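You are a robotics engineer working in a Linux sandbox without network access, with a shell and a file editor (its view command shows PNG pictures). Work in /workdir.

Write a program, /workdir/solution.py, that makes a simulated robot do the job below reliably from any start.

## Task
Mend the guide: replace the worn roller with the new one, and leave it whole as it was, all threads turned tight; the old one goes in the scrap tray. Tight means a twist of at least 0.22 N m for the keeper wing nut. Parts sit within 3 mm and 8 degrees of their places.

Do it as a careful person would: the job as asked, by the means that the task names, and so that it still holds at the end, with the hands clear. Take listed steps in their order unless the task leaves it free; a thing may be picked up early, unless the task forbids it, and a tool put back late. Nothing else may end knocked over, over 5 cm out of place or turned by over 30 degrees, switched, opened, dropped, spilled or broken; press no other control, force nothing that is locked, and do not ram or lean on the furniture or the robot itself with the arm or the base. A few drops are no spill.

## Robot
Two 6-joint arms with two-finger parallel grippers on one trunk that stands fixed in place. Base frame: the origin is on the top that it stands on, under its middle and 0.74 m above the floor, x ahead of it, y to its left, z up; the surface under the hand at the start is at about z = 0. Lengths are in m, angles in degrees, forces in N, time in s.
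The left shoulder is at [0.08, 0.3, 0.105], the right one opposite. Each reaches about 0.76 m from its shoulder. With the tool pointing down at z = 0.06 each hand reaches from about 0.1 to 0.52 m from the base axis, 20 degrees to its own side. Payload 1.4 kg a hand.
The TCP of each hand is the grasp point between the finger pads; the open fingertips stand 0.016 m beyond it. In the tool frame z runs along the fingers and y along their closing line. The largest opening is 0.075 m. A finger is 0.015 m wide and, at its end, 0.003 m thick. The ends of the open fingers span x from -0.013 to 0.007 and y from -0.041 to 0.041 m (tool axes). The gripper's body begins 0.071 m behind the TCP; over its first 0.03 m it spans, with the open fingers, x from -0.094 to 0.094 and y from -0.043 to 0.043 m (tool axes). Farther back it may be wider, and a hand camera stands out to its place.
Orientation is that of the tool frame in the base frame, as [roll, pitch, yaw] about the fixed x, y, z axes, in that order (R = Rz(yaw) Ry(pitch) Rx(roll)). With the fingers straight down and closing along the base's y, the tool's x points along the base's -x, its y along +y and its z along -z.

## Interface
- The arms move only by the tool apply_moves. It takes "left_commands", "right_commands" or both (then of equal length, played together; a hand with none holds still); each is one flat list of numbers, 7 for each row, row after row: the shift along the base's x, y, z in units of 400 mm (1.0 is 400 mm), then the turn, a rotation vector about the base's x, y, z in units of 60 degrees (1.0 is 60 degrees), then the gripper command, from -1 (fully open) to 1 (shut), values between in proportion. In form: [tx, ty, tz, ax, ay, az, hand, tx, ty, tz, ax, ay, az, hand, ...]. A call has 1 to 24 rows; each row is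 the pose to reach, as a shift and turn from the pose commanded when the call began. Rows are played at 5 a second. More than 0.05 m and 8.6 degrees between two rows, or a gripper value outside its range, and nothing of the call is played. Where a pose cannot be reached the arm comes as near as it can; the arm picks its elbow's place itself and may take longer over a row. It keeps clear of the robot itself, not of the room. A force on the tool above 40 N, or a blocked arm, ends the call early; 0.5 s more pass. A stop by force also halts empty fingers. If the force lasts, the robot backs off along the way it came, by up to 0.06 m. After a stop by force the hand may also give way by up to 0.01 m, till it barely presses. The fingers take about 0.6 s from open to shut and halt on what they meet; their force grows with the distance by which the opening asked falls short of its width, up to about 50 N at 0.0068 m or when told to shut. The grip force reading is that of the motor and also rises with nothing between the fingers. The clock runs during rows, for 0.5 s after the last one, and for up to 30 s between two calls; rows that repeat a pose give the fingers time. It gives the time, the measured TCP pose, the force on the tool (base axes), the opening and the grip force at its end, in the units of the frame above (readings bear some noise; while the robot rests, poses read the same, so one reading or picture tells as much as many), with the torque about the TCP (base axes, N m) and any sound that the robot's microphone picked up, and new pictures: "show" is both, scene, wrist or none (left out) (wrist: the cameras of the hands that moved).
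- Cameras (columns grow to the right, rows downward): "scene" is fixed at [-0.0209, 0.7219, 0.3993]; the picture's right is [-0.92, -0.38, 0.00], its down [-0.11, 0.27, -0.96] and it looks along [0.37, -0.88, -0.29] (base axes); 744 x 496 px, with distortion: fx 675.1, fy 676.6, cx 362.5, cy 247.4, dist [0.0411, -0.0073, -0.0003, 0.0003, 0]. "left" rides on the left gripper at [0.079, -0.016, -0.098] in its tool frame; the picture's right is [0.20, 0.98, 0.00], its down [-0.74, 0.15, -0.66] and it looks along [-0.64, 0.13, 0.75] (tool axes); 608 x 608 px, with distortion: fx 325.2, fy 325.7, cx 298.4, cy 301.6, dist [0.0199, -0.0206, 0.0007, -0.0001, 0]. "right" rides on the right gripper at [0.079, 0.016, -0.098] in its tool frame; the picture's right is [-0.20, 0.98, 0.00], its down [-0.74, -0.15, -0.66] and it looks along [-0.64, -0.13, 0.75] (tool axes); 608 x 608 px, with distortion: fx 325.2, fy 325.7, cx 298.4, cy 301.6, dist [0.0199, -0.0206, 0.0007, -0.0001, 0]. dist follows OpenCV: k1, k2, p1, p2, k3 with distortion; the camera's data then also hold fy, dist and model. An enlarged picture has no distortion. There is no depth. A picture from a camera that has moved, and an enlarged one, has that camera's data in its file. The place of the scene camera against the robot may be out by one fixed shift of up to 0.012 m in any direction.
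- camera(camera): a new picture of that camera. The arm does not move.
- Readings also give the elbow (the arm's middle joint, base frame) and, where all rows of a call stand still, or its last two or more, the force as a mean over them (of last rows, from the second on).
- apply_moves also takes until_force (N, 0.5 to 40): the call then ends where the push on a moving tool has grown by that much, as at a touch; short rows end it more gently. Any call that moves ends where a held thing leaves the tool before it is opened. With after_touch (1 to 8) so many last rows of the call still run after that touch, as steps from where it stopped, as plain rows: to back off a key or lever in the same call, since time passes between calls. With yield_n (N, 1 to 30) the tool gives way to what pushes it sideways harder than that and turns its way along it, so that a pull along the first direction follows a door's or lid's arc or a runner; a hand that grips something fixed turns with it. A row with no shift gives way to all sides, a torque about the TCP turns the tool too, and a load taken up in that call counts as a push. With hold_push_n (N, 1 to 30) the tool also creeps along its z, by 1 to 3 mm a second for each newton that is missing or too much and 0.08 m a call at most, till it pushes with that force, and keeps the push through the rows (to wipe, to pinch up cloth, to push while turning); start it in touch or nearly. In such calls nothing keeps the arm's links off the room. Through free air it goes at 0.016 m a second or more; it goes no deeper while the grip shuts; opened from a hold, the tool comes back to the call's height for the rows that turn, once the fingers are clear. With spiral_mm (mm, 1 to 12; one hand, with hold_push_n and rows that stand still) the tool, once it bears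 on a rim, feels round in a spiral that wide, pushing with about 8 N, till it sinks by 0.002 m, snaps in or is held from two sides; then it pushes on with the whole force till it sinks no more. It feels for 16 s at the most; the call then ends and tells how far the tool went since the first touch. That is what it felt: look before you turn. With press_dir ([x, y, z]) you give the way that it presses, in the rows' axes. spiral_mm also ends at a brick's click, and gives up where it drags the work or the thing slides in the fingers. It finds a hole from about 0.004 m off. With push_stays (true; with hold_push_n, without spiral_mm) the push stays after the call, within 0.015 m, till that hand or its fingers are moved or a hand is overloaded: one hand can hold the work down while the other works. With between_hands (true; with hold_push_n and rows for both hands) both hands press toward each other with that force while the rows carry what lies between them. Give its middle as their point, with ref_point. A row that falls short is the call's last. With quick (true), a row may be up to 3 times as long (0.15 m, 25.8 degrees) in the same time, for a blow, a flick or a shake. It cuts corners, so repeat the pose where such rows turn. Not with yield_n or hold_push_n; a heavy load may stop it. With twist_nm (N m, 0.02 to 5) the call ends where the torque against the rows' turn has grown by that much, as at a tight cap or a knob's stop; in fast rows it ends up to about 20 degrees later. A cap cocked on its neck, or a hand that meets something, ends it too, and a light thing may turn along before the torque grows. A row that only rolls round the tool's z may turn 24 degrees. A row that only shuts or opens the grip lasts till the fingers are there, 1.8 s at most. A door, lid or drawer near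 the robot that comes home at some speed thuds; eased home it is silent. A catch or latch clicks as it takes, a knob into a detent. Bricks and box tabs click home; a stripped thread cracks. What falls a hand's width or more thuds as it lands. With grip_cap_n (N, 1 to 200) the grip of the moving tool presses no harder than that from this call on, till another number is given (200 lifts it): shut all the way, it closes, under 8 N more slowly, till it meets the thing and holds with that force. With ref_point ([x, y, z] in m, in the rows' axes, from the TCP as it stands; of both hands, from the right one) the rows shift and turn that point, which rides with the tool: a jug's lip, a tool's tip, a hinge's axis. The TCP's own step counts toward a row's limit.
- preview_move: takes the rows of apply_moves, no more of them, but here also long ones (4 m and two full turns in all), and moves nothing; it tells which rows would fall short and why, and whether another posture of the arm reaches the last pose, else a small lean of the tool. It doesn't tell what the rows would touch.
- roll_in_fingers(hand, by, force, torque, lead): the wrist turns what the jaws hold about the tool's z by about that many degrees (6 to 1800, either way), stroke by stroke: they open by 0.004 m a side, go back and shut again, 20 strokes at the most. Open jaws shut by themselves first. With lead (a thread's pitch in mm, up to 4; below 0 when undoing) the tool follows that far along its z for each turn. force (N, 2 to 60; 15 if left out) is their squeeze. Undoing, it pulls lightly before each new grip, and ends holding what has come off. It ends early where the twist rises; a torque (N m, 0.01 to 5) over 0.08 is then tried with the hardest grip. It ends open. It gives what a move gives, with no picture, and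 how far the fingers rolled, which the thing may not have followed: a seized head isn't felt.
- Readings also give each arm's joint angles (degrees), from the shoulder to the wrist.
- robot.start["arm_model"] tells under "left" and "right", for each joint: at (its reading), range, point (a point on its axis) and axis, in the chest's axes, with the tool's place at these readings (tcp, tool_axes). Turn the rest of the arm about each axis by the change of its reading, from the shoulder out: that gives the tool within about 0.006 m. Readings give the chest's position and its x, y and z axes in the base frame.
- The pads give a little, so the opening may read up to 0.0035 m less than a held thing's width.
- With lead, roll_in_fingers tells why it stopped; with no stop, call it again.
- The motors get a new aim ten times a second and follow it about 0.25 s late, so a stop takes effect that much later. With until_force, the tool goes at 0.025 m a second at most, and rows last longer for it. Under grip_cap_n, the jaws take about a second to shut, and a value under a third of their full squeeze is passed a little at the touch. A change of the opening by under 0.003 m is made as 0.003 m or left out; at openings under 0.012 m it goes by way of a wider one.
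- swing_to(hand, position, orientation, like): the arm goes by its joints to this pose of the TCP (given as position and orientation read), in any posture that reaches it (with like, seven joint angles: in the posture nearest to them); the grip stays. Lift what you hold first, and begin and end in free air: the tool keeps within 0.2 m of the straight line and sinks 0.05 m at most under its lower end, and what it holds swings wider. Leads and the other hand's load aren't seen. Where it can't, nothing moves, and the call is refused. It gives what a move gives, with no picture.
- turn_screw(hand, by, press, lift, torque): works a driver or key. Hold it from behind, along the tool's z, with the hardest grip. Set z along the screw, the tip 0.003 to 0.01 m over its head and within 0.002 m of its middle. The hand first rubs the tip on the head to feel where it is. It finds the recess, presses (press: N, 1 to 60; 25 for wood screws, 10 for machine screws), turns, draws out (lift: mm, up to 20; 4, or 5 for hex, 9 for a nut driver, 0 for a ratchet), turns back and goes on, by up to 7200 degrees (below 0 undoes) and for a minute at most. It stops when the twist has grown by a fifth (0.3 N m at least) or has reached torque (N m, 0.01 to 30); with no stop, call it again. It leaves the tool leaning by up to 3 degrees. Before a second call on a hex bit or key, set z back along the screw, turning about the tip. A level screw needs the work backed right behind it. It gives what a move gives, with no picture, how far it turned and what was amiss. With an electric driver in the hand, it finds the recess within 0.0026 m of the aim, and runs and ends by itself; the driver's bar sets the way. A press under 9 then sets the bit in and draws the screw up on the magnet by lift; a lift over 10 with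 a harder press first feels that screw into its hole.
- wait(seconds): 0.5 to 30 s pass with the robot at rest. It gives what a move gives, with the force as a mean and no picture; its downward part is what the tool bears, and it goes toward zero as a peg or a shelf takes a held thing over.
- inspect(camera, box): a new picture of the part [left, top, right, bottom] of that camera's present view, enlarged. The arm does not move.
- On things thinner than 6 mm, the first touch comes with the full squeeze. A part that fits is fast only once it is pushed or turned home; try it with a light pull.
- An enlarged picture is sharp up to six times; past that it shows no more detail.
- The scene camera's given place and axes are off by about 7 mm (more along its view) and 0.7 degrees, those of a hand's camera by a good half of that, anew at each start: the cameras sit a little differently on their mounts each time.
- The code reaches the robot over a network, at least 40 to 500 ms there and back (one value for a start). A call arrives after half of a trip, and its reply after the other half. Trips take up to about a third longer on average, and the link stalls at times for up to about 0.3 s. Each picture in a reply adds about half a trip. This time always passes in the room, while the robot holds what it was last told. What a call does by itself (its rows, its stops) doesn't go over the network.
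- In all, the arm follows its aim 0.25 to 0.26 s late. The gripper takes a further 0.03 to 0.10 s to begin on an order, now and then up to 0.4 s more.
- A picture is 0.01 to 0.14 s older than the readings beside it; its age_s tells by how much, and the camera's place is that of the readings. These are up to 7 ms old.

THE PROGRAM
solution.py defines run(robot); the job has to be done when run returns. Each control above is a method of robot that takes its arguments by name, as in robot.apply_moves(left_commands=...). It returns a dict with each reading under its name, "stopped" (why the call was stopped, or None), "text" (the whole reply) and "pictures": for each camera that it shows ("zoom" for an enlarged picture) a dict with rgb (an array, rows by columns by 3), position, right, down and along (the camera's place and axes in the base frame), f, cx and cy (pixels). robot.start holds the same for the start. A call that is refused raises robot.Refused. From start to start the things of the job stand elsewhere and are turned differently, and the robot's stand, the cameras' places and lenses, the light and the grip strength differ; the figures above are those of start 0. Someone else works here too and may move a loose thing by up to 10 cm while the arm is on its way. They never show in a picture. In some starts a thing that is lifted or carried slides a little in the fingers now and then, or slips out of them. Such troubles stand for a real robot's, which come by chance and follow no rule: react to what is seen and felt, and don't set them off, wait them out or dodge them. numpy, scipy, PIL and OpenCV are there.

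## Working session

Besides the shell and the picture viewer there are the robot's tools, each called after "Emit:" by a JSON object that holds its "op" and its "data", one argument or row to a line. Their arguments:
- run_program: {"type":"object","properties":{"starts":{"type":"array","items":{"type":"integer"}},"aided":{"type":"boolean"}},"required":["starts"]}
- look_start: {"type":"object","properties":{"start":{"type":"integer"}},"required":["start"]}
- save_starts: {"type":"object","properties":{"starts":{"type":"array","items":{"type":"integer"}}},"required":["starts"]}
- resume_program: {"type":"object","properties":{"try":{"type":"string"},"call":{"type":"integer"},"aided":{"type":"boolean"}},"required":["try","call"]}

Start 0 reads:
clock: 0.0
left_position: [0.3977, 0.2944, 0.1247]
left_orientation: [-179.5, -0.7, -179.8]
left_force: [-0.4, -0.3, 0.6]
left_moment: [-0.02, -0.03, 0.04]
left_finger_gap: 0.0749
left_finger_force: 0.0
left_joint angles: [0.6, 25.4, 0.0, 73.6, 81.7, 89.5, 0.8]
left_elbow: [0.1929, 0.299, 0.344]
right_position: [0.3974, -0.2943, 0.1273]
right_orientation: [179.3, -1.1, 179.6]
right_force: [0.2, 0.1, -0.2]
right_moment: [0.03, 0.02, 0.04]
right_finger_gap: 0.0749
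right_finger_force: 0.1
right_joint angles: [0.5, 25.9, 0.0, 72.4, 82.9, 89.3, 0.9]
right_elbow: [0.1951, -0.2992, 0.3429]
chest position: [0.0001, 0.0001, 0.1049]
chest axes: [[1.0, 0.0, 0.0], [0.0, 1.0, 0.0], [0.0, 0.0, 1.0]]
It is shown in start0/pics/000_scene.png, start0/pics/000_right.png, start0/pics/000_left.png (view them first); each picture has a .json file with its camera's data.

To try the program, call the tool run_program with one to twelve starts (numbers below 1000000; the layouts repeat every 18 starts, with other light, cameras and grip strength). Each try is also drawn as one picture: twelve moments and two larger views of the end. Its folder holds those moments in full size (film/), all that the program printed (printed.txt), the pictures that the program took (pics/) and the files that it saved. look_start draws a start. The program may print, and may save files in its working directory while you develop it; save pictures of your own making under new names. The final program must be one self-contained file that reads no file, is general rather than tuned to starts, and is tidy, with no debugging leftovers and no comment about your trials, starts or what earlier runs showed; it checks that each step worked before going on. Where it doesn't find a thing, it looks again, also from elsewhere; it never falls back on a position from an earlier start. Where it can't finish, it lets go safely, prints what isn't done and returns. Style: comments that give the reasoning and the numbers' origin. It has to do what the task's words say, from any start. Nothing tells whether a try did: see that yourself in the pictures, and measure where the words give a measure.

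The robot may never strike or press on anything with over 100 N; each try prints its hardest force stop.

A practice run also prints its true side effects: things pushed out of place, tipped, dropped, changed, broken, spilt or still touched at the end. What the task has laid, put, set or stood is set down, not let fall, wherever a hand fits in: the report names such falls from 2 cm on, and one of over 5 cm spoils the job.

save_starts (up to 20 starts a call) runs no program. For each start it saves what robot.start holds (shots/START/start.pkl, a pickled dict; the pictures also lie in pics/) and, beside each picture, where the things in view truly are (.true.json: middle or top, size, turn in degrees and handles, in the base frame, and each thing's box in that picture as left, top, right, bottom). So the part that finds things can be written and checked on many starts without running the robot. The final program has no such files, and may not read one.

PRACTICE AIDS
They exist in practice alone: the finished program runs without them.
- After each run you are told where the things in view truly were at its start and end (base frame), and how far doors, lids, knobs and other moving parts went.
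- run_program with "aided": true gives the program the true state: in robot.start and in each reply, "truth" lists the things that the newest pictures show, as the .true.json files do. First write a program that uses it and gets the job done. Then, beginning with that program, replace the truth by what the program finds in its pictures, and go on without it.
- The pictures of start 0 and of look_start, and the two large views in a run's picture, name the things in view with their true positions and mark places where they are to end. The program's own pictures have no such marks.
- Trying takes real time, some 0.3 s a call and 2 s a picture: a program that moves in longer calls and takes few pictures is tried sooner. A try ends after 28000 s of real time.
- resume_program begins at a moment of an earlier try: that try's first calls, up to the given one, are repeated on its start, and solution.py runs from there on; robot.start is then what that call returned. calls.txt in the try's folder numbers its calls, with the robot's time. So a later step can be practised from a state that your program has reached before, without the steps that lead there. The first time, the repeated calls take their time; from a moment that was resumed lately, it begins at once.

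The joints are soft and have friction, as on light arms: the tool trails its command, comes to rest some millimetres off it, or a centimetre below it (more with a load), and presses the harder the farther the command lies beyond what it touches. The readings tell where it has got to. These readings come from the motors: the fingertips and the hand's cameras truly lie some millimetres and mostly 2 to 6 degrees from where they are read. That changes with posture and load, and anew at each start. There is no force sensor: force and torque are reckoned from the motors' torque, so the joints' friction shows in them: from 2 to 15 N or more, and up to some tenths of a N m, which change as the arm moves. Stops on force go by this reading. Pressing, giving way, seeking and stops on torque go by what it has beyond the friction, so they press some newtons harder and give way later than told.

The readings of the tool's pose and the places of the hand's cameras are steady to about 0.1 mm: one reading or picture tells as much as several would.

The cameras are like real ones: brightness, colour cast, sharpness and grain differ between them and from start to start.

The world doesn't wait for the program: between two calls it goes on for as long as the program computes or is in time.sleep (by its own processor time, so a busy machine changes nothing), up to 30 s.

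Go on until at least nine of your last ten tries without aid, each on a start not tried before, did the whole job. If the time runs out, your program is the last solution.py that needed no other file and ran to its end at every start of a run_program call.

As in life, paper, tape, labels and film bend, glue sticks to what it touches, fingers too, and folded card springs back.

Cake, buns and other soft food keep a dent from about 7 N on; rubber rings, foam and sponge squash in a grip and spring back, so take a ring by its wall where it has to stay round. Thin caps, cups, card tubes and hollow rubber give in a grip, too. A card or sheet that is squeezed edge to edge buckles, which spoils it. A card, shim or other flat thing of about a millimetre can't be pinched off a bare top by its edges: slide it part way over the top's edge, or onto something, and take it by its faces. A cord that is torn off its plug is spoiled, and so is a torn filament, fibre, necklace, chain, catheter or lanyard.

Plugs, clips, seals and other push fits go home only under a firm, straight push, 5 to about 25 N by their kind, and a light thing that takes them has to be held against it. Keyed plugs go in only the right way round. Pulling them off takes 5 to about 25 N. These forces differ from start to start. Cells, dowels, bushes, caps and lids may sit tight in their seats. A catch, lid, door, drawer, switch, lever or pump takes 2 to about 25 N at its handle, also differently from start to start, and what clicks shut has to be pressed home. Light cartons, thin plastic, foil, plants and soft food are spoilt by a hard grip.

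```bash
cd /workdir; ls -laR . | head -50; cat start0/pics/*.json; nproc; free -g; python3 -c "import cv2, scipy, numpy; print(cv2.__version__, scipy.__version__, numpy.__version__)"
```

```text
.:
total 16
drwxr-xr-x  4 agent agent 4096 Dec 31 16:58 .
drwxr-xr-x 22 root  root  4096 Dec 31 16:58 ..
drwxr-xr-x  2 agent agent 4096 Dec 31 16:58 pics
drwxr-xr-x  3 agent agent 4096 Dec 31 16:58 start0

./pics:
total 8
drwxr-xr-x 2 agent agent 4096 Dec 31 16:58 .
drwxr-xr-x 4 agent agent 4096 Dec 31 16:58 ..

./start0:
total 12
drwxr-xr-x 3 agent agent 4096 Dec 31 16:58 .
drwxr-xr-x 4 agent agent 4096 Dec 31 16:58 ..
drwxr-xr-x 2 agent agent 4096 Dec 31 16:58 pics

./start0/pics:
total 1460
drwxr-xr-x 2 agent agent   4096 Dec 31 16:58 .
drwxr-xr-x 3 agent agent   4096 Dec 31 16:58 ..
-rw-r--r-- 1 agent agent    275 Jan  1  1970 000_left.json
-rw-r--r-- 1 agent agent 480440 Jan  1  1970 000_left.png
-rw-r--r-- 1 agent agent    277 Jan  1  1970 000_right.json
-rw-r--r-- 1 agent agent 415430 Jan  1  1970 000_right.png
-rw-r--r-- 1 agent agent    279 Jan  1  1970 000_scene.json
-rw-r--r-- 1 agent agent 571330 Jan  1  1970 000_scene.png
{"position": [0.321, 0.2786, 0.2237], "right": [-0.2066, 0.9785, -0.0077], "down": [0.745, 0.1624, 0.647], "along": [0.6343, 0.1279, -0.7624], "f": 325.2, "cx": 298.4, "cy": 301.6, "fy": 325.7, "dist": [0.0199, -0.0206, 0.0007, -0.0001, 0], "model": "radial", "age_s": 0.054}{"position": [0.3208, -0.2783, 0.2284], "right": [0.2113, 0.9774, 0.0076], "down": [0.7491, -0.167, 0.641], "along": [0.6277, -0.1297, -0.7675], "f": 325.2, "cx": 298.4, "cy": 301.6, "fy": 325.7, "dist": [0.0199, -0.0206, 0.0007, -0.0001, 0], "model": "radial", "age_s": 0.029}{"position": [-0.0209, 0.7219, 0.3993], "right": [-0.9238, -0.3829, 0.0], "down": [-0.1118, 0.2699, -0.9564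], "along": [0.3662, -0.8835, -0.2921], "f": 675.1, "cx": 362.5, "cy": 247.4, "fy": 676.6, "dist": [0.0411, -0.0073, -0.0003, 0.0003, 0], "model": "radial", "age_s": 0.107}2
               total        used        free      shared  buff/cache   available
Mem:               3           0           3           0           0           3
Swap:              0           0           0
4.12.0 1.16.1 2.3.5
```

View /workdir/start0/pics/000_scene.png

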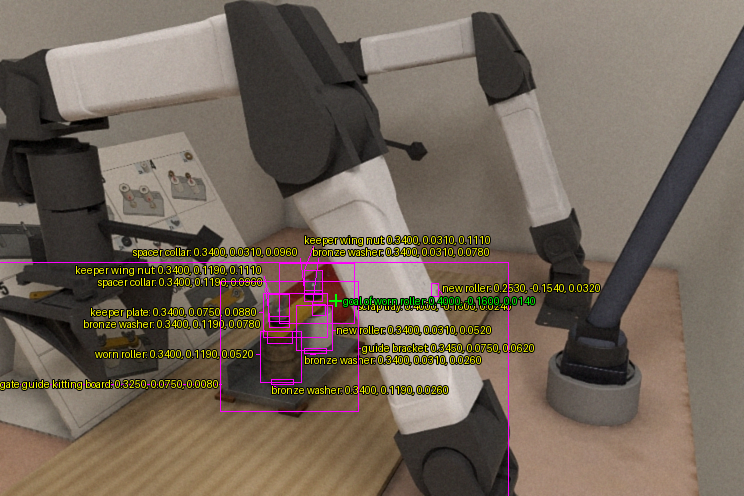

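View /workdir/start0/pics/000_right.png

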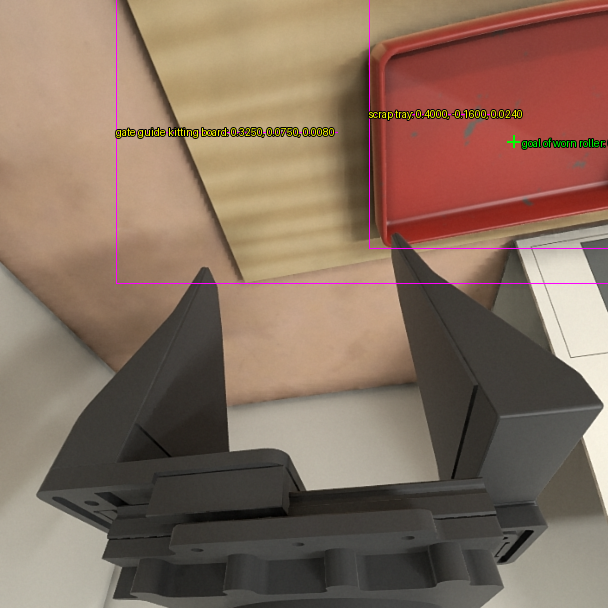

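View /workdir/start0/pics/000_left.png

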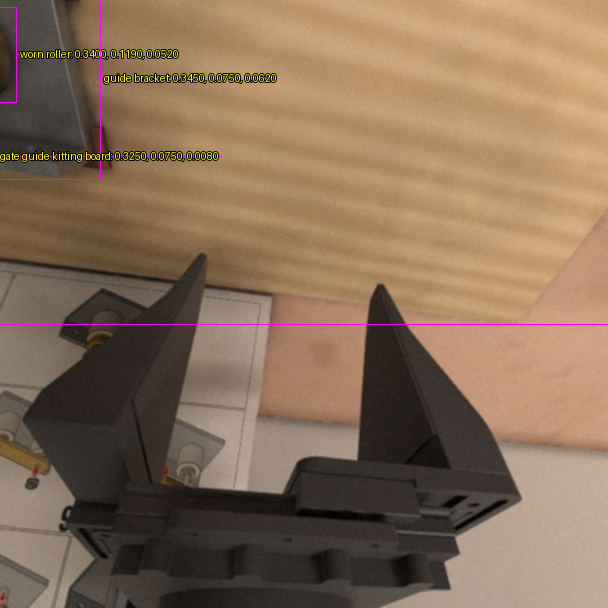

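Emit:
{"op": "save_starts", "data": {
  "starts": [0,1,2,3,4,5,6,7,8,9,10,11,12,13,14,15,16,17]
}}

```text
shots/0: start.pkl, pics/000_scene.true.json, pics/000_right.true.json, pics/000_left.true.json
shots/1: start.pkl, pics/000_scene.true.json, pics/000_right.true.json, pics/000_left.true.json
shots/2: start.pkl, pics/000_scene.true.json, pics/000_right.true.json, pics/000_left.true.json
shots/3: start.pkl, pics/000_scene.true.json, pics/000_right.true.json, pics/000_left.true.json
shots/4: start.pkl, pics/000_scene.true.json, pics/000_right.true.json, pics/000_left.true.json
shots/5: start.pkl, pics/000_scene.true.json, pics/000_right.true.json, pics/000_left.true.json
shots/6: start.pkl, pics/000_scene.true.json, pics/000_right.true.json, pics/000_left.true.json
shots/7: start.pkl, pics/000_scene.true.json, pics/000_right.true.json, pics/000_left.true.json
shots/8: start.pkl, pics/000_scene.true.json, pics/000_right.true.json, pics/000_left.true.json
shots/9: start.pkl, pics/000_scene.true.json, pics/000_right.true.json, pics/000_left.true.json
shots/10: start.pkl, pics/000_scene.true.json, pics/000_right.true.json, pics/000_left.true.json
shots/11: start.pkl, pics/000_scene.true.json, pics/000_right.true.json, pics/000_left.true.json
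shots/12: start.pkl, pics/000_scene.true.json, pics/000_right.true.json, pics/000_left.true.json
shots/13: start.pkl, pics/000_scene.true.json, pics/000_right.true.json, pics/000_left.true.json
shots/14: start.pkl, pics/000_scene.true.json, pics/000_right.true.json, pics/000_left.true.json
shots/15: start.pkl, pics/000_scene.true.json, pics/000_right.true.json, pics/000_left.true.json
shots/16: start.pkl, pics/000_scene.true.json, pics/000_right.true.json, pics/000_left.true.json
shots/17: start.pkl, pics/000_scene.true.json, pics/000_right.true.json, pics/000_left.true.json
```

```bash
cd /workdir; ls -R shots/0; cat shots/0/pics/000_scene.true.json; echo; python3 -c "
import pickle
s=pickle.load(open('shots/0/start.pkl','rb'))
for k,v in s.items():
    if k!='pictures': print(k, ':', v)
for k,v in s['pictures'].items(): print(k,{a:(b if a!='rgb' else b.shape) for a,b in v.items()})
"
```

```text
shots/0:
pics
start.pkl

shots/0/pics:
000_left.json
000_left.png
000_left.true.json
000_right.json
000_right.png
000_right.true.json
000_scene.json
000_scene.png
000_scene.true.json
{"time_s": 0.0, "things": [{"name": "bronze washer", "centre": [0.34, 0.119, 0.026], "size": [0.028, 0.028, 0.008], "yaw": -90.0, "tilt": 0, "foot_top_z": [0.022, 0.03], "box": [271, 379, 293, 384]}, {"name": "bronze washer", "centre": [0.34, 0.031, 0.026], "size": [0.028, 0.028, 0.008], "yaw": -90.0, "tilt": 0, "foot_top_z": [0.022, 0.03], "box": [304, 348, 326, 353]}, {"name": "bronze washer", "centre": [0.34, 0.119, 0.078], "size": [0.028, 0.028, 0.008], "yaw": -90.0, "tilt": 0, "foot_top_z": [0.074, 0.082], "box": [267, 331, 292, 343]}, {"name": "bronze washer", "centre": [0.34, 0.031, 0.078], "size": [0.028, 0.028, 0.008], "yaw": -90.0, "tilt": 0, "foot_top_z": [0.074, 0.082], "box": [312, 304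, 325, 315]}, {"name": "new roller", "centre": [0.253, -0.154, 0.032], "size": [0.047, 0.047, 0.044], "yaw": -54.0, "tilt": 0, "foot_top_z": [0.01, 0.054], "box": [431, 283, 438, 296]}, {"name": "new roller", "centre": [0.34, 0.031, 0.052], "size": [0.047, 0.047, 0.044], "yaw": -90.0, "tilt": 0, "foot_top_z": [0.03, 0.074], "box": [296, 305, 332, 350]}, {"name": "keeper plate", "centre": [0.34, 0.075, 0.088], "size": [0.124, 0.028, 0.008], "yaw": -90.0, "tilt": 0, "foot_top_z": [0.084, 0.092], "box": [263, 293, 327, 337]}, {"name": "spacer collar", "centre": [0.34, 0.119, 0.096], "size": [0.023, 0.023, 0.008], "yaw": -90.0, "tilt": 0, "foot_top_z": [0.092, 0.1], "box": [269, 316, 289, 327]}, {"name": "spacer collar", "centre": [0.34, 0.031, 0.096], "size": [0.023, 0.023, 0.008], "yaw": -90.0, "tilt": 0, "foot_top_z": [0.092, 0.1], "box": [304, 290, 322, 301]}, {"name": "keeper wing nut", "centre": [0.34, 0.119, 0.111], "size": [0.04, 0.019, 0.022], "yaw": -90.0, "tilt": 0, "foot_top_z": [0.1, 0.122], "box": [268, 294, 289, 321]}, {"name": "keeper wing nut", "centre": [0.34, 0.031, 0.111], "size": [0.04, 0.019, 0.022], "yaw": -90.0, "tilt": 0, "foot_top_z": [0.1, 0.122], "box": [304, 270, 322, 294]}, {"name": "worn roller", "centre": [0.34, 0.119, 0.052], "size": [0.047, 0.047, 0.044], "yaw": -90.0, "tilt": 0, "foot_top_z": [0.03, 0.074], "box": [260, 331, 301, 382]}, {"name": "guide scrap", "top": [0.4, -0.16, 0.014], "size": [0.164, 0.104], "yaw": -90.0}, {"name": "scrap tray", "centre": [0.4, -0.16, 0.024], "size": [0.17, 0.11, 0.028], "yaw": -90.0, "tilt": 0, "foot_top_z": [0.01, 0.038], "box": [279, 263, 354, 323]}, {"name": "guide bracket", "centre": [0.345, 0.075, 0.062], "size": [0.18, 0.094, 0.103], "yaw": -90.0, "tilt": 0, "foot_top_z": [0.01, 0.113], "box": [220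, 281, 358, 411]}, {"name": "gate guide kitting board", "centre": [0.325, 0.075, 0.008], "size": [0.86, 0.32, 0.016], "yaw": -90.0, "tilt": 0, "foot_top_z": [0.0, 0.016], "box": [-19, 262, 508, 508]}]}
stopped : None
text : clock: 0.0
left_position: [0.3977, 0.2944, 0.1247]
left_orientation: [-179.5, -0.7, -179.8]
left_force: [-0.4, -0.3, 0.6]
left_moment: [-0.02, -0.03, 0.04]
left_finger_gap: 0.0749
left_finger_force: 0.0
left_joint angles: [0.6, 25.4, 0.0, 73.6, 81.7, 89.5, 0.8]
left_elbow: [0.1929, 0.299, 0.344]
right_position: [0.3974, -0.2943, 0.1273]
right_orientation: [179.3, -1.1, 179.6]
right_force: [0.2, 0.1, -0.2]
right_moment: [0.03, 0.02, 0.04]
right_finger_gap: 0.0749
right_finger_force: 0.1
right_joint angles: [0.5, 25.9, 0.0, 72.4, 82.9, 89.3, 0.9]
right_elbow: [0.1951, -0.2992, 0.3429]
chest position: [0.0001, 0.0001, 0.1049]
chest axes: [[1.0, 0.0, 0.0], [0.0, 1.0, 0.0], [0.0, 0.0, 1.0]]
clock : 0.0
left_position : [0.3977, 0.2944, 0.1247]
left_orientation : [-179.5, -0.7, -179.8]
left_force : [-0.4, -0.3, 0.6]
left_moment : [-0.02, -0.03, 0.04]
left_finger_gap : 0.0749
left_finger_force : 0.0
left_joint angles : [0.6, 25.4, 0.0, 73.6, 81.7, 89.5, 0.8]
left_elbow : [0.1929, 0.299, 0.344]
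right_position : [0.3974, -0.2943, 0.1273]
right_orientation : [179.3, -1.1, 179.6]
right_force : [0.2, 0.1, -0.2]
right_moment : [0.03, 0.02, 0.04]
right_finger_gap : 0.0749
right_finger_force : 0.1
right_joint angles : [0.5, 25.9, 0.0, 72.4, 82.9, 89.3, 0.9]
right_elbow : [0.1951, -0.2992, 0.3429]
chest position : [0.0001, 0.0001, 0.1049]
chest axes : [[1.0, 0.0, 0.0], [0.0, 1.0, 0.0], [0.0, 0.0, 1.0]]
arm_model : {'left': {'at': [0.57, 25.4, 0.01, 73.6, 81.68, 89.46, 0.82], 'range': [[-148.0, 173.0], [-88.0, 118.0], [0.0, 0.0], [2.0, 175.0], [-88.0, 88.0], [2.0, 178.0], [-118.0, 118.0]], 'point': [[0.06, 0.3, -0.0409], [0.08, 0.2998, 0.0], [0.08, 0.2998, 0.0], [0.1933, 0.2987, 0.2385], [0.4446, 0.2962, 0.2594], [0.4832, 0.2958, 0.185], [0.4433, 0.2959, 0.1501]], 'axis': [[0.0, 0.0, -1.0], [0.0099, 1.0, 0.0], [0.0, 0.0, 0.0], [0.0099, 1.0, 0.0], [0.0099, 1.0, 0.0], [0.9999, -0.0099, -0.0119], [0.012, 0.0094, 0.9999]], 'slides': [False, False, False, False, False, False, False], 'tcp': [0.3977, 0.2944, 0.0197], 'tool_axes': [[-0.9999, -0.0043, 0.0121], [-0.0045, 0.9999, -0.0093], [-0.012, -0.0094, -0.9999]]}, 'right': {'at': [0.48, 25.85, 0.0, 72.38, 82.89, 89.26, 0.91], 'range': [[-148.0, 173.0], [-88.0, 118.0], [0.0, 0.0], [2.0, 175.0], [-88.0, 88.0], [2.0, 178.0], [-118.0, 118.0]], 'point': [[0.06, -0.3, -0.0409], [0.08, -0.2998, 0.0], [0.08, -0.2998, 0.0], [0.1951, -0.2988, 0.2376], [0.4462, -0.2968, 0.2619], [0.4842, -0.2965, 0.1871], [0.444, -0.2963, 0.1526]], 'axis': [[0.0, 0.0, 1.0], [-0.0083, 1.0, 0.0], [0.0, 0.0, 0.0], [-0.0083, 1.0, 0.0], [-0.0083, 1.0, 0.0], [-0.9998, -0.0083, 0.0196], [-0.0197, 0.0127, -0.9997]], 'slides': [False, False, False, False, False, False, False], 'tcp': [0.3975, -0.2943, 0.0225], 'tool_axes': [[-0.9998, 0.0075, 0.0198], [0.0077, 0.9999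, 0.0126], [-0.0197, 0.0127, -0.9997]]}}
scene {'position': array([-0.0209,  0.7219,  0.3993]), 'right': array([-0.9238, -0.3829,  0.    ]), 'down': array([-0.1118,  0.2699, -0.9564]), 'along': array([ 0.3662, -0.8835, -0.2921]), 'f': 675.1, 'cx': 362.5, 'cy': 247.4, 'fy': 676.6, 'dist': array([ 0.0411, -0.0073, -0.0003,  0.0003,  0.    ]), 'model': 'radial', 'age_s': 0.107, 'rgb': (496, 744, 3)}
right {'position': array([ 0.3208, -0.2783,  0.2284]), 'right': array([0.2113, 0.9774, 0.0076]), 'down': array([ 0.7491, -0.167 ,  0.641 ]), 'along': array([ 0.6277, -0.1297, -0.7675]), 'f': 325.2, 'cx': 298.4, 'cy': 301.6, 'fy': 325.7, 'dist': array([ 0.0199, -0.0206,  0.0007, -0.0001,  0.    ]), 'model': 'radial', 'age_s': 0.029, 'rgb': (608, 608, 3)}
left {'position': array([0.321 , 0.2786, 0.2237]), 'right': array([-0.2066,  0.9785, -0.0077]), 'down': array([0.745 , 0.1624, 0.647 ]), 'along': array([ 0.6343,  0.1279, -0.7624]), 'f': 325.2, 'cx': 298.4, 'cy': 301.6, 'fy': 325.7, 'dist': array([ 0.0199, -0.0206,  0.0007, -0.0001,  0.    ]), 'model': 'radial', 'age_s': 0.054, 'rgb': (608, 608, 3)}
```

```bash
cd /workdir; python3 -c "
import json,pickle
for i in range(18):
    things={}
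    allt=[]
    for c in ['scene','left','right']:
        for t in json.load(open(f'shots/{i}/pics/000_{c}.true.json'))['things']:
            key=(t['name'],tuple(t.get('centre',t.get('top'))))
            if key not in things: things[key]=t
    print('== start',i)
    for k,t in sorted(things.items()):
        if t['name'] in ('bronze washer','spacer collar','guide scrap'): continue
        print('  ',t['name'],k[1],t['size'],t['yaw'])
    s=pickle.load(open(f'shots/{i}/start.pkl','rb'))
    print('  cam',s['pictures']['scene']['position'],s['left_position'],s['right_position'], s['chest position'])
" > /tmp/all.txt; head -70 /tmp/all.txt; grep -c . /tmp/all.txt
python3 -c "
import cv2,numpy as np
ims=[cv2.resize(cv2.imread(f'/workdir/shots/{i}/pics/000_scene.png'),(620,413)) for i in range(18)]
for k in range(2):
    cv2.imwrite(f'/tmp/m{k}.png',np.vstack([np.hstack(ims[k*9+r*3:k*9+r*3+3]) for r in range(3)]))
"
```

```text
== start 0
   gate guide kitting board (0.325, 0.075, 0.008) [0.86, 0.32, 0.016] -90.0
   guide bracket (0.345, 0.075, 0.062) [0.18, 0.094, 0.103] -90.0
   keeper plate (0.34, 0.075, 0.088) [0.124, 0.028, 0.008] -90.0
   keeper wing nut (0.34, 0.031, 0.111) [0.04, 0.019, 0.022] -90.0
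   keeper wing nut (0.34, 0.119, 0.111) [0.04, 0.019, 0.022] -90.0
   new roller (0.253, -0.154, 0.032) [0.047, 0.047, 0.044] -54.0
   new roller (0.34, 0.031, 0.052) [0.047, 0.047, 0.044] -90.0
   scrap tray (0.4, -0.16, 0.024) [0.17, 0.11, 0.028] -90.0
   worn roller (0.34, 0.119, 0.052) [0.047, 0.047, 0.044] -90.0
  cam [-0.0209  0.7219  0.3993] [0.3977, 0.2944, 0.1247] [0.3974, -0.2943, 0.1273] [0.0001, 0.0001, 0.1049]
== start 1
   gate guide kitting board (0.375, 0.025, 0.008) [0.86, 0.32, 0.016] -90.0
13Traceback (most recent call last):
  File "<string>", line 13, in <module>
    print('  ',t['name'],k[1],t['size'],t['yaw'])
                              ~^^^^^^^^
KeyError: 'size'
```

View /tmp/m0.png

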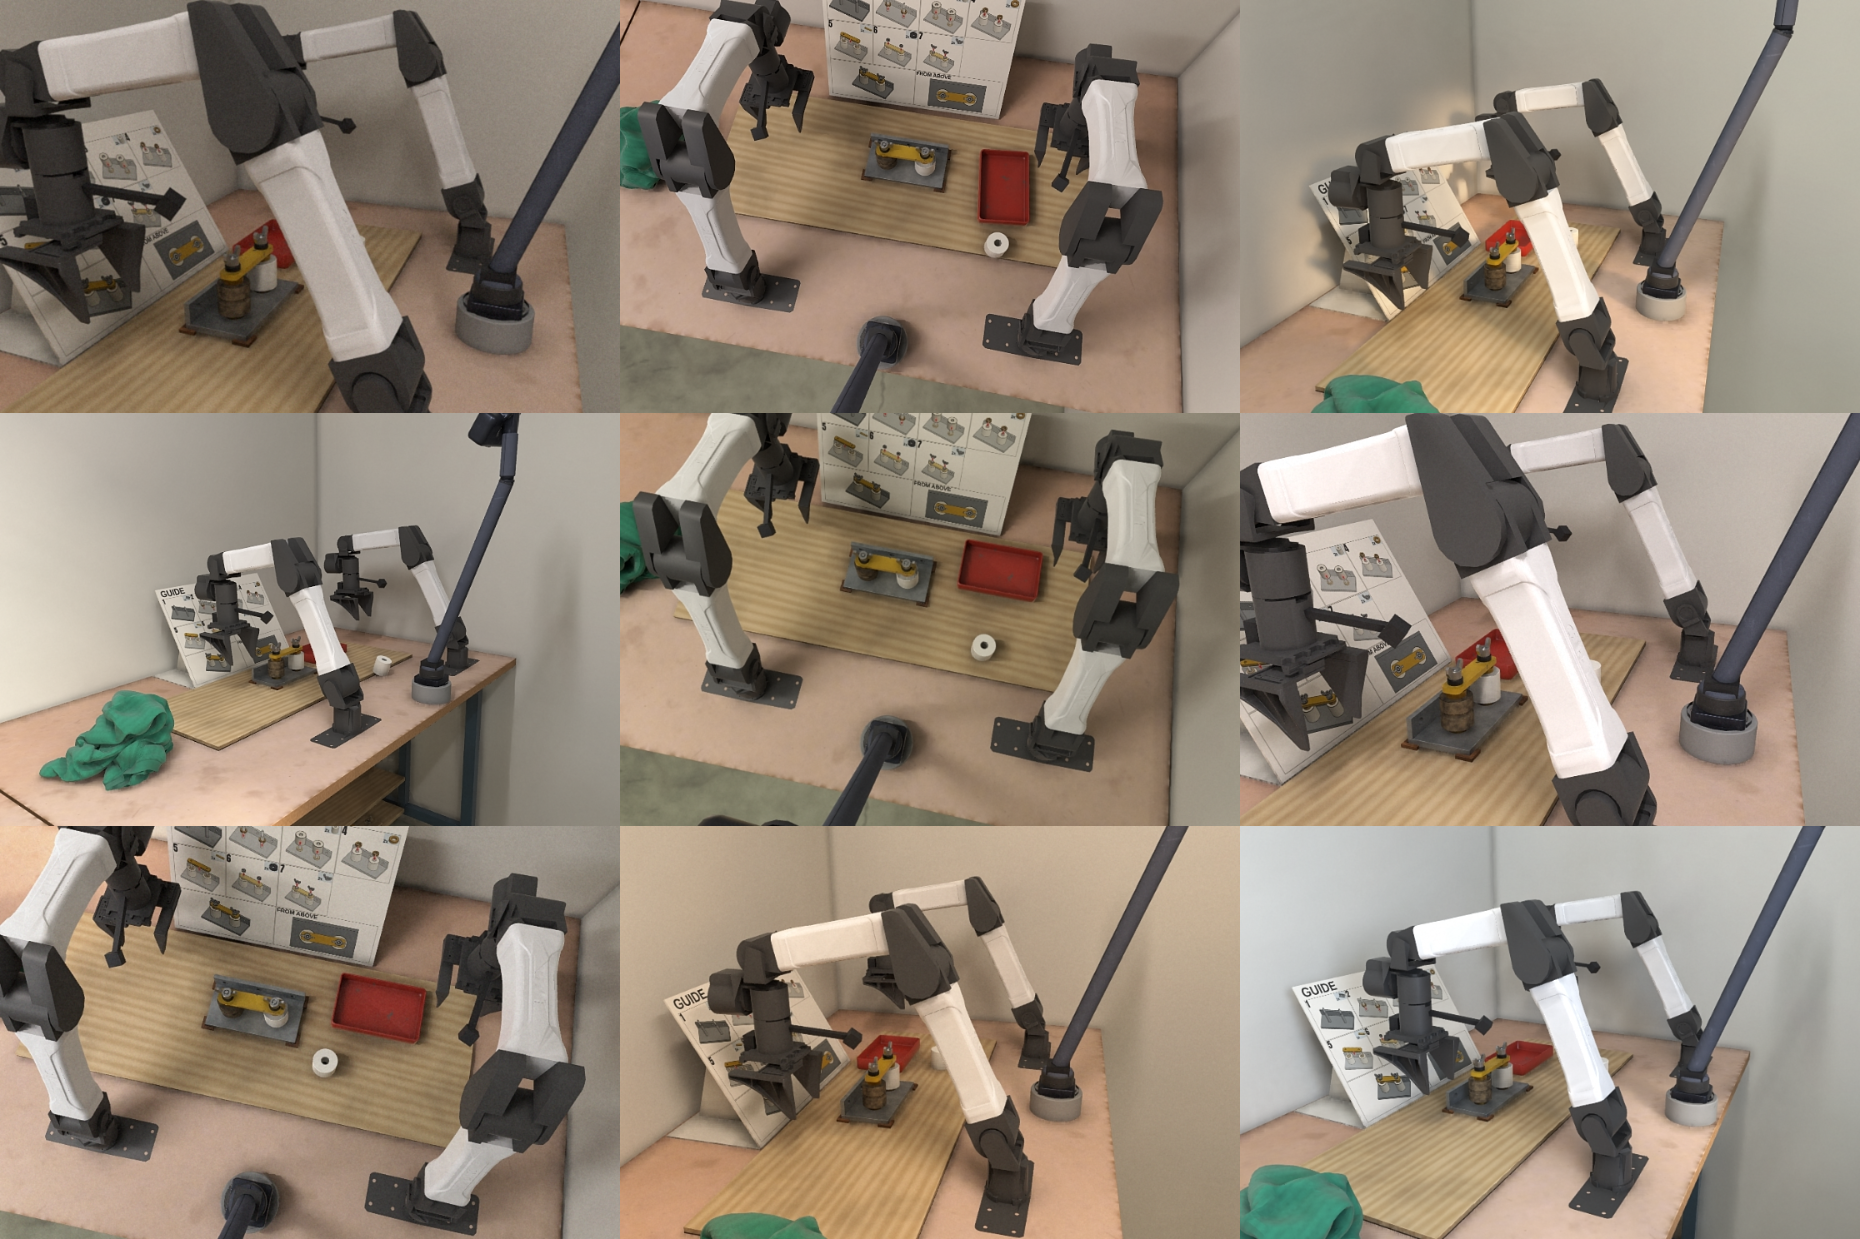

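View /tmp/m1.png

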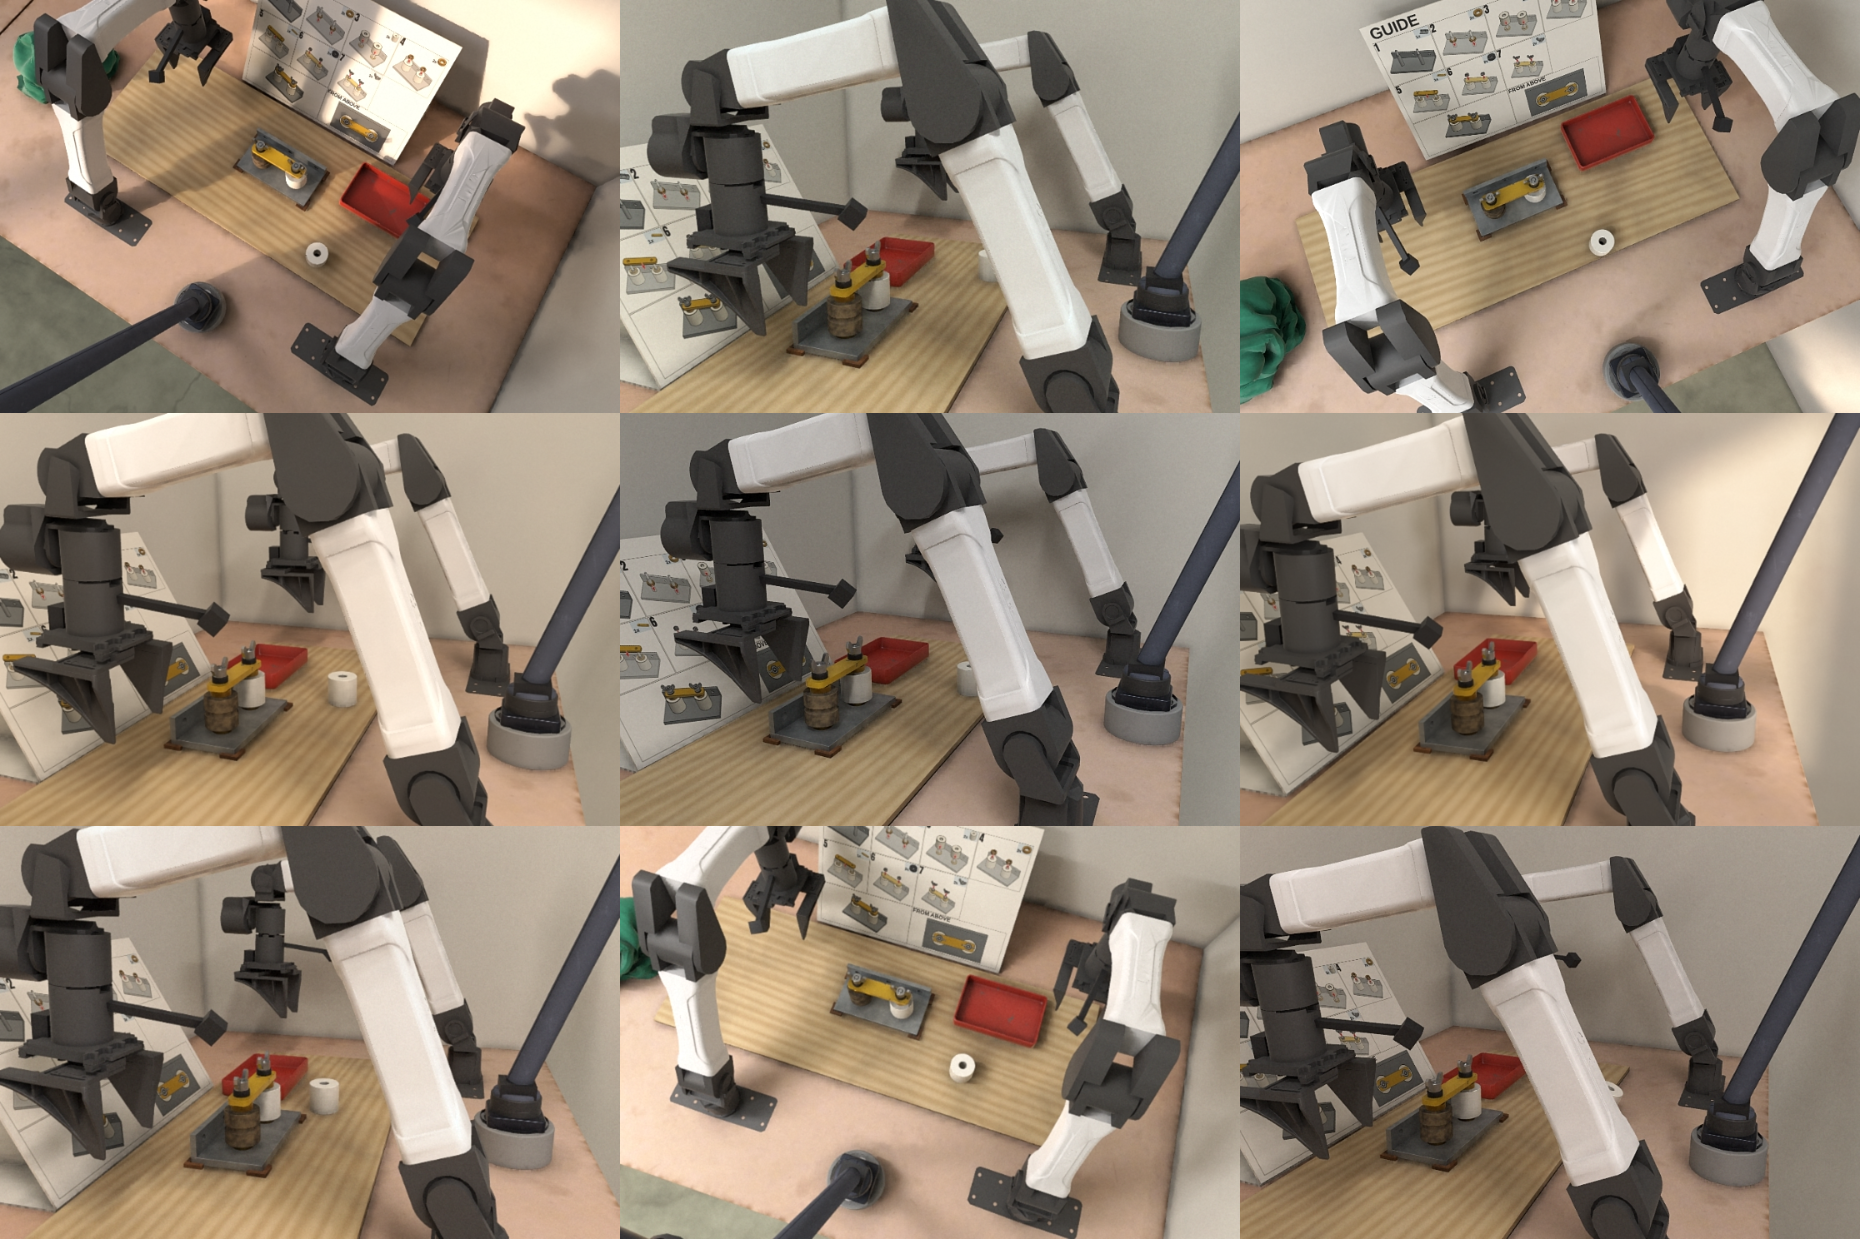

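```bash
cd /workdir; python3 -c "
import json,pickle
for i in range(18):
    things={}
    for c in ['scene','left','right']:
        for t in json.load(open(f'shots/{i}/pics/000_{c}.true.json'))['things']:
            key=(t['name'],tuple(t.get('centre',t.get('top',[]))))
            if key not in things: things[key]=t
    print('== start',i, end=' ')
    s=pickle.load(open(f'shots/{i}/start.pkl','rb'))
    print('cam',s['pictures']['scene']['position'],s['left_position'],s['right_position'], s['chest position'])
    for k,t in sorted(things.items()):
        if t['name'] in ('bronze washer','spacer collar','guide scrap','keeper wing nut'): continue
        if 'size' not in t: print('   ',t) if i<3 else None; continue
        print('  ',t['name'][:12],k[1],t['yaw'], end=';')
    print()
"
```

```text
== start 0 cam [-0.0209  0.7219  0.3993] [0.3977, 0.2944, 0.1247] [0.3974, -0.2943, 0.1273] [0.0001, 0.0001, 0.1049]
   gate guide k (0.325, 0.075, 0.008) -90.0;   guide bracke (0.345, 0.075, 0.062) -90.0;   keeper plate (0.34, 0.075, 0.088) -90.0;   new roller (0.253, -0.154, 0.032) -54.0;   new roller (0.34, 0.031, 0.052) -90.0;   scrap tray (0.4, -0.16, 0.024) -90.0;   worn roller (0.34, 0.119, 0.052) -90.0;
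== start 1 cam [-0.0085 -0.087   0.9429] [0.3974, 0.2933, 0.1147] [0.3981, -0.2954, 0.1222] [0.0001, -0.0002, 0.105]
   gate guide k (0.375, 0.025, 0.008) -90.0;    {'name': 'green work t-shirt', 'centre': [0.343, 0.592, 0.044], 'corners': [[0.259, 0.693, 0.002], [0.28, 0.517, 0.061], [0.433, 0.521, 0.003], [0.408, 0.74, 0.007]], 'top_z': 0.144, 'own_corners': [[0.437, 0.6, 0.003], [0.333, 0.574, 0.002], [0.424, 0.721, 0.012], [0.412, 0.533, 0.001]], 'lies_open': 0.12, 'neck': [0.233, 0.624, 0.005], 'box': [-22, 120, 78, 228]}
   guide bracke (0.395, 0.025, 0.062) -90.0;   guide leafle (0.648, 0.039, 0.133) -89.0;   keeper plate (0.39, 0.025, 0.088) -90.0;   new roller (0.235, -0.2, 0.032) 125.0;   new roller (0.39, -0.019, 0.052) -90.0;   scrap tray (0.373, -0.201, 0.024) 6.0;   worn roller (0.39, 0.069, 0.052) -90.0;
== start 2 cam [-0.113   1.0532  0.5749] [0.3976, 0.2941, 0.1145] [0.3988, -0.2947, 0.122] [-0.0001, -0.0, 0.105]
   gate guide k (0.325, 0.025, 0.008) -90.0;    {'name': 'green work t-shirt', 'centre': [0.293, 0.592, 0.044], 'corners': [[0.209, 0.693, 0.002], [0.23, 0.517, 0.061], [0.383, 0.521, 0.003], [0.358, 0.74, 0.007]], 'top_z': 0.144, 'own_corners': [[0.387, 0.6, 0.003], [0.283, 0.574, 0.002], [0.374, 0.721, 0.012], [0.362, 0.533, 0.001]], 'lies_open': 0.12, 'neck': [0.183, 0.624, 0.005], 'box': [83, 449, 241, 506]}
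   guide bracke (0.345, 0.025, 0.062) -90.0;   guide leafle (0.59, 0.025, 0.133) -90.0;   keeper plate (0.34, 0.025, 0.088) -90.0;   new roller (0.265, -0.232, 0.032) 66.0;   new roller (0.34, -0.019, 0.052) -90.0;   scrap tray (0.4, -0.21, 0.024) -90.0;   worn roller (0.34, 0.069, 0.052) -90.0;
== start 3 cam [-0.6198  1.3066  0.5361] [0.3977, 0.2943, 0.1141] [0.3988, -0.2945, 0.1217] [0.0001, -0.0, 0.1049]
   gate guide k (0.375, 0.125, 0.008) -90.0;   guide bracke (0.395, 0.125, 0.062) -90.0;   keeper plate (0.39, 0.125, 0.088) -90.0;   new roller (0.199, -0.087, 0.028) -127.0;   new roller (0.39, 0.081, 0.052) -90.0;   scrap tray (0.45, -0.11, 0.024) -90.0;   worn roller (0.39, 0.169, 0.052) -90.0;
== start 4 cam [-0.0261 -0.0658  0.9526] [0.398, 0.2937, 0.1076] [0.3984, -0.2949, 0.1211] [-0.0, 0.0, 0.105]
   gate guide k (0.325, 0.075, 0.008) -90.0;   guide bracke (0.345, 0.075, 0.062) -90.0;   guide leafle (0.593, 0.059, 0.133) -91.0;   keeper plate (0.34, 0.075, 0.088) -90.0;   new roller (0.221, -0.152, 0.032) -36.0;   new roller (0.34, 0.031, 0.052) -90.0;   scrap tray (0.4, -0.16, 0.024) -90.0;   worn roller (0.34, 0.119, 0.052) -90.0;
== start 5 cam [-0.0145  0.7368  0.4211] [0.3976, 0.2939, 0.1141] [0.3988, -0.295, 0.1219] [-0.0, 0.0001, 0.105]
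   gate guide k (0.325, 0.075, 0.008) -90.0;   guide bracke (0.345, 0.075, 0.062) -90.0;   keeper plate (0.34, 0.075, 0.088) -90.0;   new roller (0.214, -0.09, 0.032) -56.0;   new roller (0.34, 0.031, 0.052) -90.0;   scrap tray (0.4, -0.16, 0.024) -90.0;   worn roller (0.34, 0.119, 0.052) -90.0;
== start 6 cam [ 0.0513 -0.085   0.9563] [0.3976, 0.294, 0.1145] [0.3974, -0.2944, 0.1222] [-0.0, -0.0001, 0.1051]
   gate guide k (0.325, 0.075, 0.008) -90.0;   guide bracke (0.345, 0.075, 0.062) -90.0;   guide leafle (0.59, 0.075, 0.133) -90.0;   keeper plate (0.34, 0.075, 0.088) -90.0;   new roller (0.268, -0.079, 0.032) 137.0;   new roller (0.34, 0.031, 0.052) -90.0;   scrap tray (0.4, -0.16, 0.024) -90.0;   worn roller (0.34, 0.119, 0.052) -90.0;
== start 7 cam [-0.0042  1.0575  0.5377] [0.3977, 0.2945, 0.1146] [0.398, -0.2951, 0.122] [0.0001, 0.0002, 0.105]
   gate guide k (0.325, 0.075, 0.008) -90.0;   guide bracke (0.345, 0.075, 0.062) -90.0;   keeper plate (0.34, 0.075, 0.088) -90.0;   new roller (0.268, -0.141, 0.032) -21.0;   new roller (0.34, 0.031, 0.052) -90.0;   scrap tray (0.4, -0.16, 0.024) -90.0;   worn roller (0.34, 0.119, 0.052) -90.0;
== start 8 cam [-0.2053  1.0645  0.4881] [0.3976, 0.2938, 0.1149] [0.3982, -0.2941, 0.1219] [-0.0, -0.0, 0.105]
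   gate guide k (0.375, 0.125, 0.008) -90.0;   guide bracke (0.395, 0.125, 0.062) -90.0;   keeper plate (0.39, 0.125, 0.088) -90.0;   new roller (0.234, -0.095, 0.032) 123.0;   new roller (0.39, 0.081, 0.052) -90.0;   scrap tray (0.45, -0.11, 0.024) -90.0;   worn roller (0.39, 0.169, 0.052) -90.0;
== start 9 cam [ 0.0647 -0.1993  0.9943] [0.3976, 0.2943, 0.1124] [0.3989, -0.2948, 0.1215] [-0.0001, 0.0001, 0.1052]
   gate guide k (0.325, 0.025, 0.008) -90.0;   guide bracke (0.345, 0.025, 0.062) -90.0;   guide leafle (0.59, 0.025, 0.133) -90.0;   keeper plate (0.34, 0.025, 0.088) -90.0;   new roller (0.219, -0.147, 0.032) 142.0;   new roller (0.34, -0.019, 0.052) -90.0;   scrap tray (0.4, -0.21, 0.024) -90.0;   worn roller (0.34, 0.069, 0.052) -90.0;
== start 10 cam [0.0333 0.7792 0.3827] [0.3977, 0.2936, 0.1148] [0.3979, -0.2944, 0.1222] [-0.0002, 0.0002, 0.1051]
   gate guide k (0.375, 0.125, 0.008) -90.0;   guide bracke (0.395, 0.125, 0.062) -90.0;   keeper plate (0.39, 0.125, 0.088) -90.0;   new roller (0.267, -0.129, 0.032) -97.0;   new roller (0.39, 0.081, 0.052) -90.0;   scrap tray (0.45, -0.11, 0.024) -90.0;   worn roller (0.39, 0.169, 0.052) -90.0;
== start 11 cam [0.1238 0.1134 0.9869] [0.3969, 0.2947, 0.115] [0.3982, -0.2946, 0.1222] [-0.0001, 0.0001, 0.1051]
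   gate guide k (0.375, 0.075, 0.008) -90.0;   guide bracke (0.395, 0.075, 0.062) -90.0;   guide leafle (0.644, 0.003, 0.133) -91.0;   keeper plate (0.39, 0.075, 0.088) -90.0;   new roller (0.24, -0.05, 0.032) -141.0;   new roller (0.39, 0.031, 0.052) -90.0;   scrap tray (0.45, -0.16, 0.024) -90.0;   worn roller (0.39, 0.119, 0.052) -90.0;
== start 12 cam [0.043  0.7516 0.3537] [0.3963, 0.2935, 0.1152] [0.3981, -0.2944, 0.1219] [-0.0001, -0.0, 0.1049]
   gate guide k (0.375, 0.075, 0.008) -90.0;   guide bracke (0.395, 0.075, 0.062) -90.0;   keeper plate (0.39, 0.075, 0.088) -90.0;   new roller (0.273, -0.064, 0.032) 50.0;   new roller (0.39, 0.031, 0.052) -90.0;   scrap tray (0.45, -0.16, 0.024) -90.0;   worn roller (0.39, 0.119, 0.052) -90.0;
== start 13 cam [-0.0324  0.8056  0.3602] [0.3979, 0.2943, 0.1142] [0.3983, -0.2943, 0.1221] [0.0, 0.0, 0.1048]
   gate guide k (0.375, 0.175, 0.008) -90.0;   guide bracke (0.395, 0.175, 0.062) -90.0;   keeper plate (0.39, 0.175, 0.088) -90.0;   new roller (0.26, -0.01, 0.032) -99.0;   new roller (0.39, 0.131, 0.052) -90.0;   scrap tray (0.45, -0.06, 0.024) -90.0;   worn roller (0.39, 0.219, 0.052) -90.0;
== start 14 cam [0.0352 0.7743 0.3872] [0.3971, 0.2947, 0.1145] [0.3978, -0.2943, 0.1219] [0.0002, 0.0001, 0.1051]
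   gate guide k (0.325, 0.075, 0.008) -90.0;   guide bracke (0.345, 0.075, 0.062) -90.0;   guide leafle (0.596, 0.082, 0.133) -91.0;   keeper plate (0.34, 0.075, 0.088) -90.0;   new roller (0.34, 0.031, 0.052) -90.0;   scrap tray (0.4, -0.16, 0.024) -90.0;   worn roller (0.34, 0.119, 0.052) -90.0;
== start 15 cam [0.0926 0.7593 0.347 ] [0.3963, 0.2946, 0.116] [0.3977, -0.2942, 0.1225] [-0.0001, 0.0, 0.105]
   gate guide k (0.325, 0.075, 0.008) -90.0;   guide bracke (0.345, 0.075, 0.062) -90.0;   keeper plate (0.34, 0.075, 0.088) -90.0;   new roller (0.273, -0.061, 0.032) 78.0;   new roller (0.34, 0.031, 0.052) -90.0;   scrap tray (0.4, -0.16, 0.024) -90.0;   worn roller (0.34, 0.119, 0.052) -90.0;
== start 16 cam [-0.0139 -0.1162  0.9369] [0.3975, 0.2946, 0.1069] [0.3984, -0.2947, 0.1221] [-0.0001, -0.0001, 0.105]
   gate guide k (0.325, 0.075, 0.008) -90.0;   guide bracke (0.345, 0.075, 0.062) -90.0;   guide leafle (0.59, 0.075, 0.133) -90.0;   keeper plate (0.34, 0.075, 0.088) -90.0;   new roller (0.256, -0.121, 0.032) -134.0;   new roller (0.34, 0.031, 0.052) -90.0;   scrap tray (0.4, -0.16, 0.024) -90.0;   worn roller (0.34, 0.119, 0.052) -90.0;
== start 17 cam [-0.0097  0.7561  0.3861] [0.3971, 0.2941, 0.1143] [0.3984, -0.2941, 0.1219] [-0.0, 0.0001, 0.105]
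   gate guide k (0.375, 0.075, 0.008) -90.0;   guide bracke (0.395, 0.075, 0.062) -90.0;   keeper plate (0.39, 0.075, 0.088) -90.0;   new roller (0.203, -0.113, 0.029) -63.0;   new roller (0.39, 0.031, 0.052) -90.0;   scrap tray (0.45, -0.16, 0.024) -90.0;   worn roller (0.39, 0.119, 0.052) -90.0;
```

Emit:
{"op": "look_start", "data": {
  "start": 6
}}

```text
clock: 0.0
left_position: [0.3976, 0.294, 0.1145]
left_orientation: [-179.4, -0.6, 180.0]
left_force: [-0.1, 0.6, 0.4]
left_moment: [0.0, -0.01, 0.01]
left_finger_gap: 0.0751
left_finger_force: 0.0
left_joint angles: [0.6, 25.2, 0.0, 76.2, 79.2, 89.4, 0.7]
left_elbow: [0.1919, 0.299, 0.344]
right_position: [0.3974, -0.2944, 0.1222]
right_orientation: [179.4, -1.3, 179.8]
right_force: [0.3, -0.2, -0.1]
right_moment: [-0.02, -0.02, 0.02]
right_finger_gap: 0.0751
right_finger_force: 0.0
right_joint angles: [0.5, 25.9, 0.0, 73.5, 81.8, 89.4, 0.7]
right_elbow: [0.1949, -0.2989, 0.342]
chest position: [-0.0, -0.0001, 0.1051]
chest axes: [[1.0, 0.0, 0.0], [0.0, 1.0, 0.0], [0.0, 0.0, 1.0]]
pictures: runs/002_start6/pics/000_scene.png, runs/002_start6/pics/000_right.png, runs/002_start6/pics/000_left.png
```

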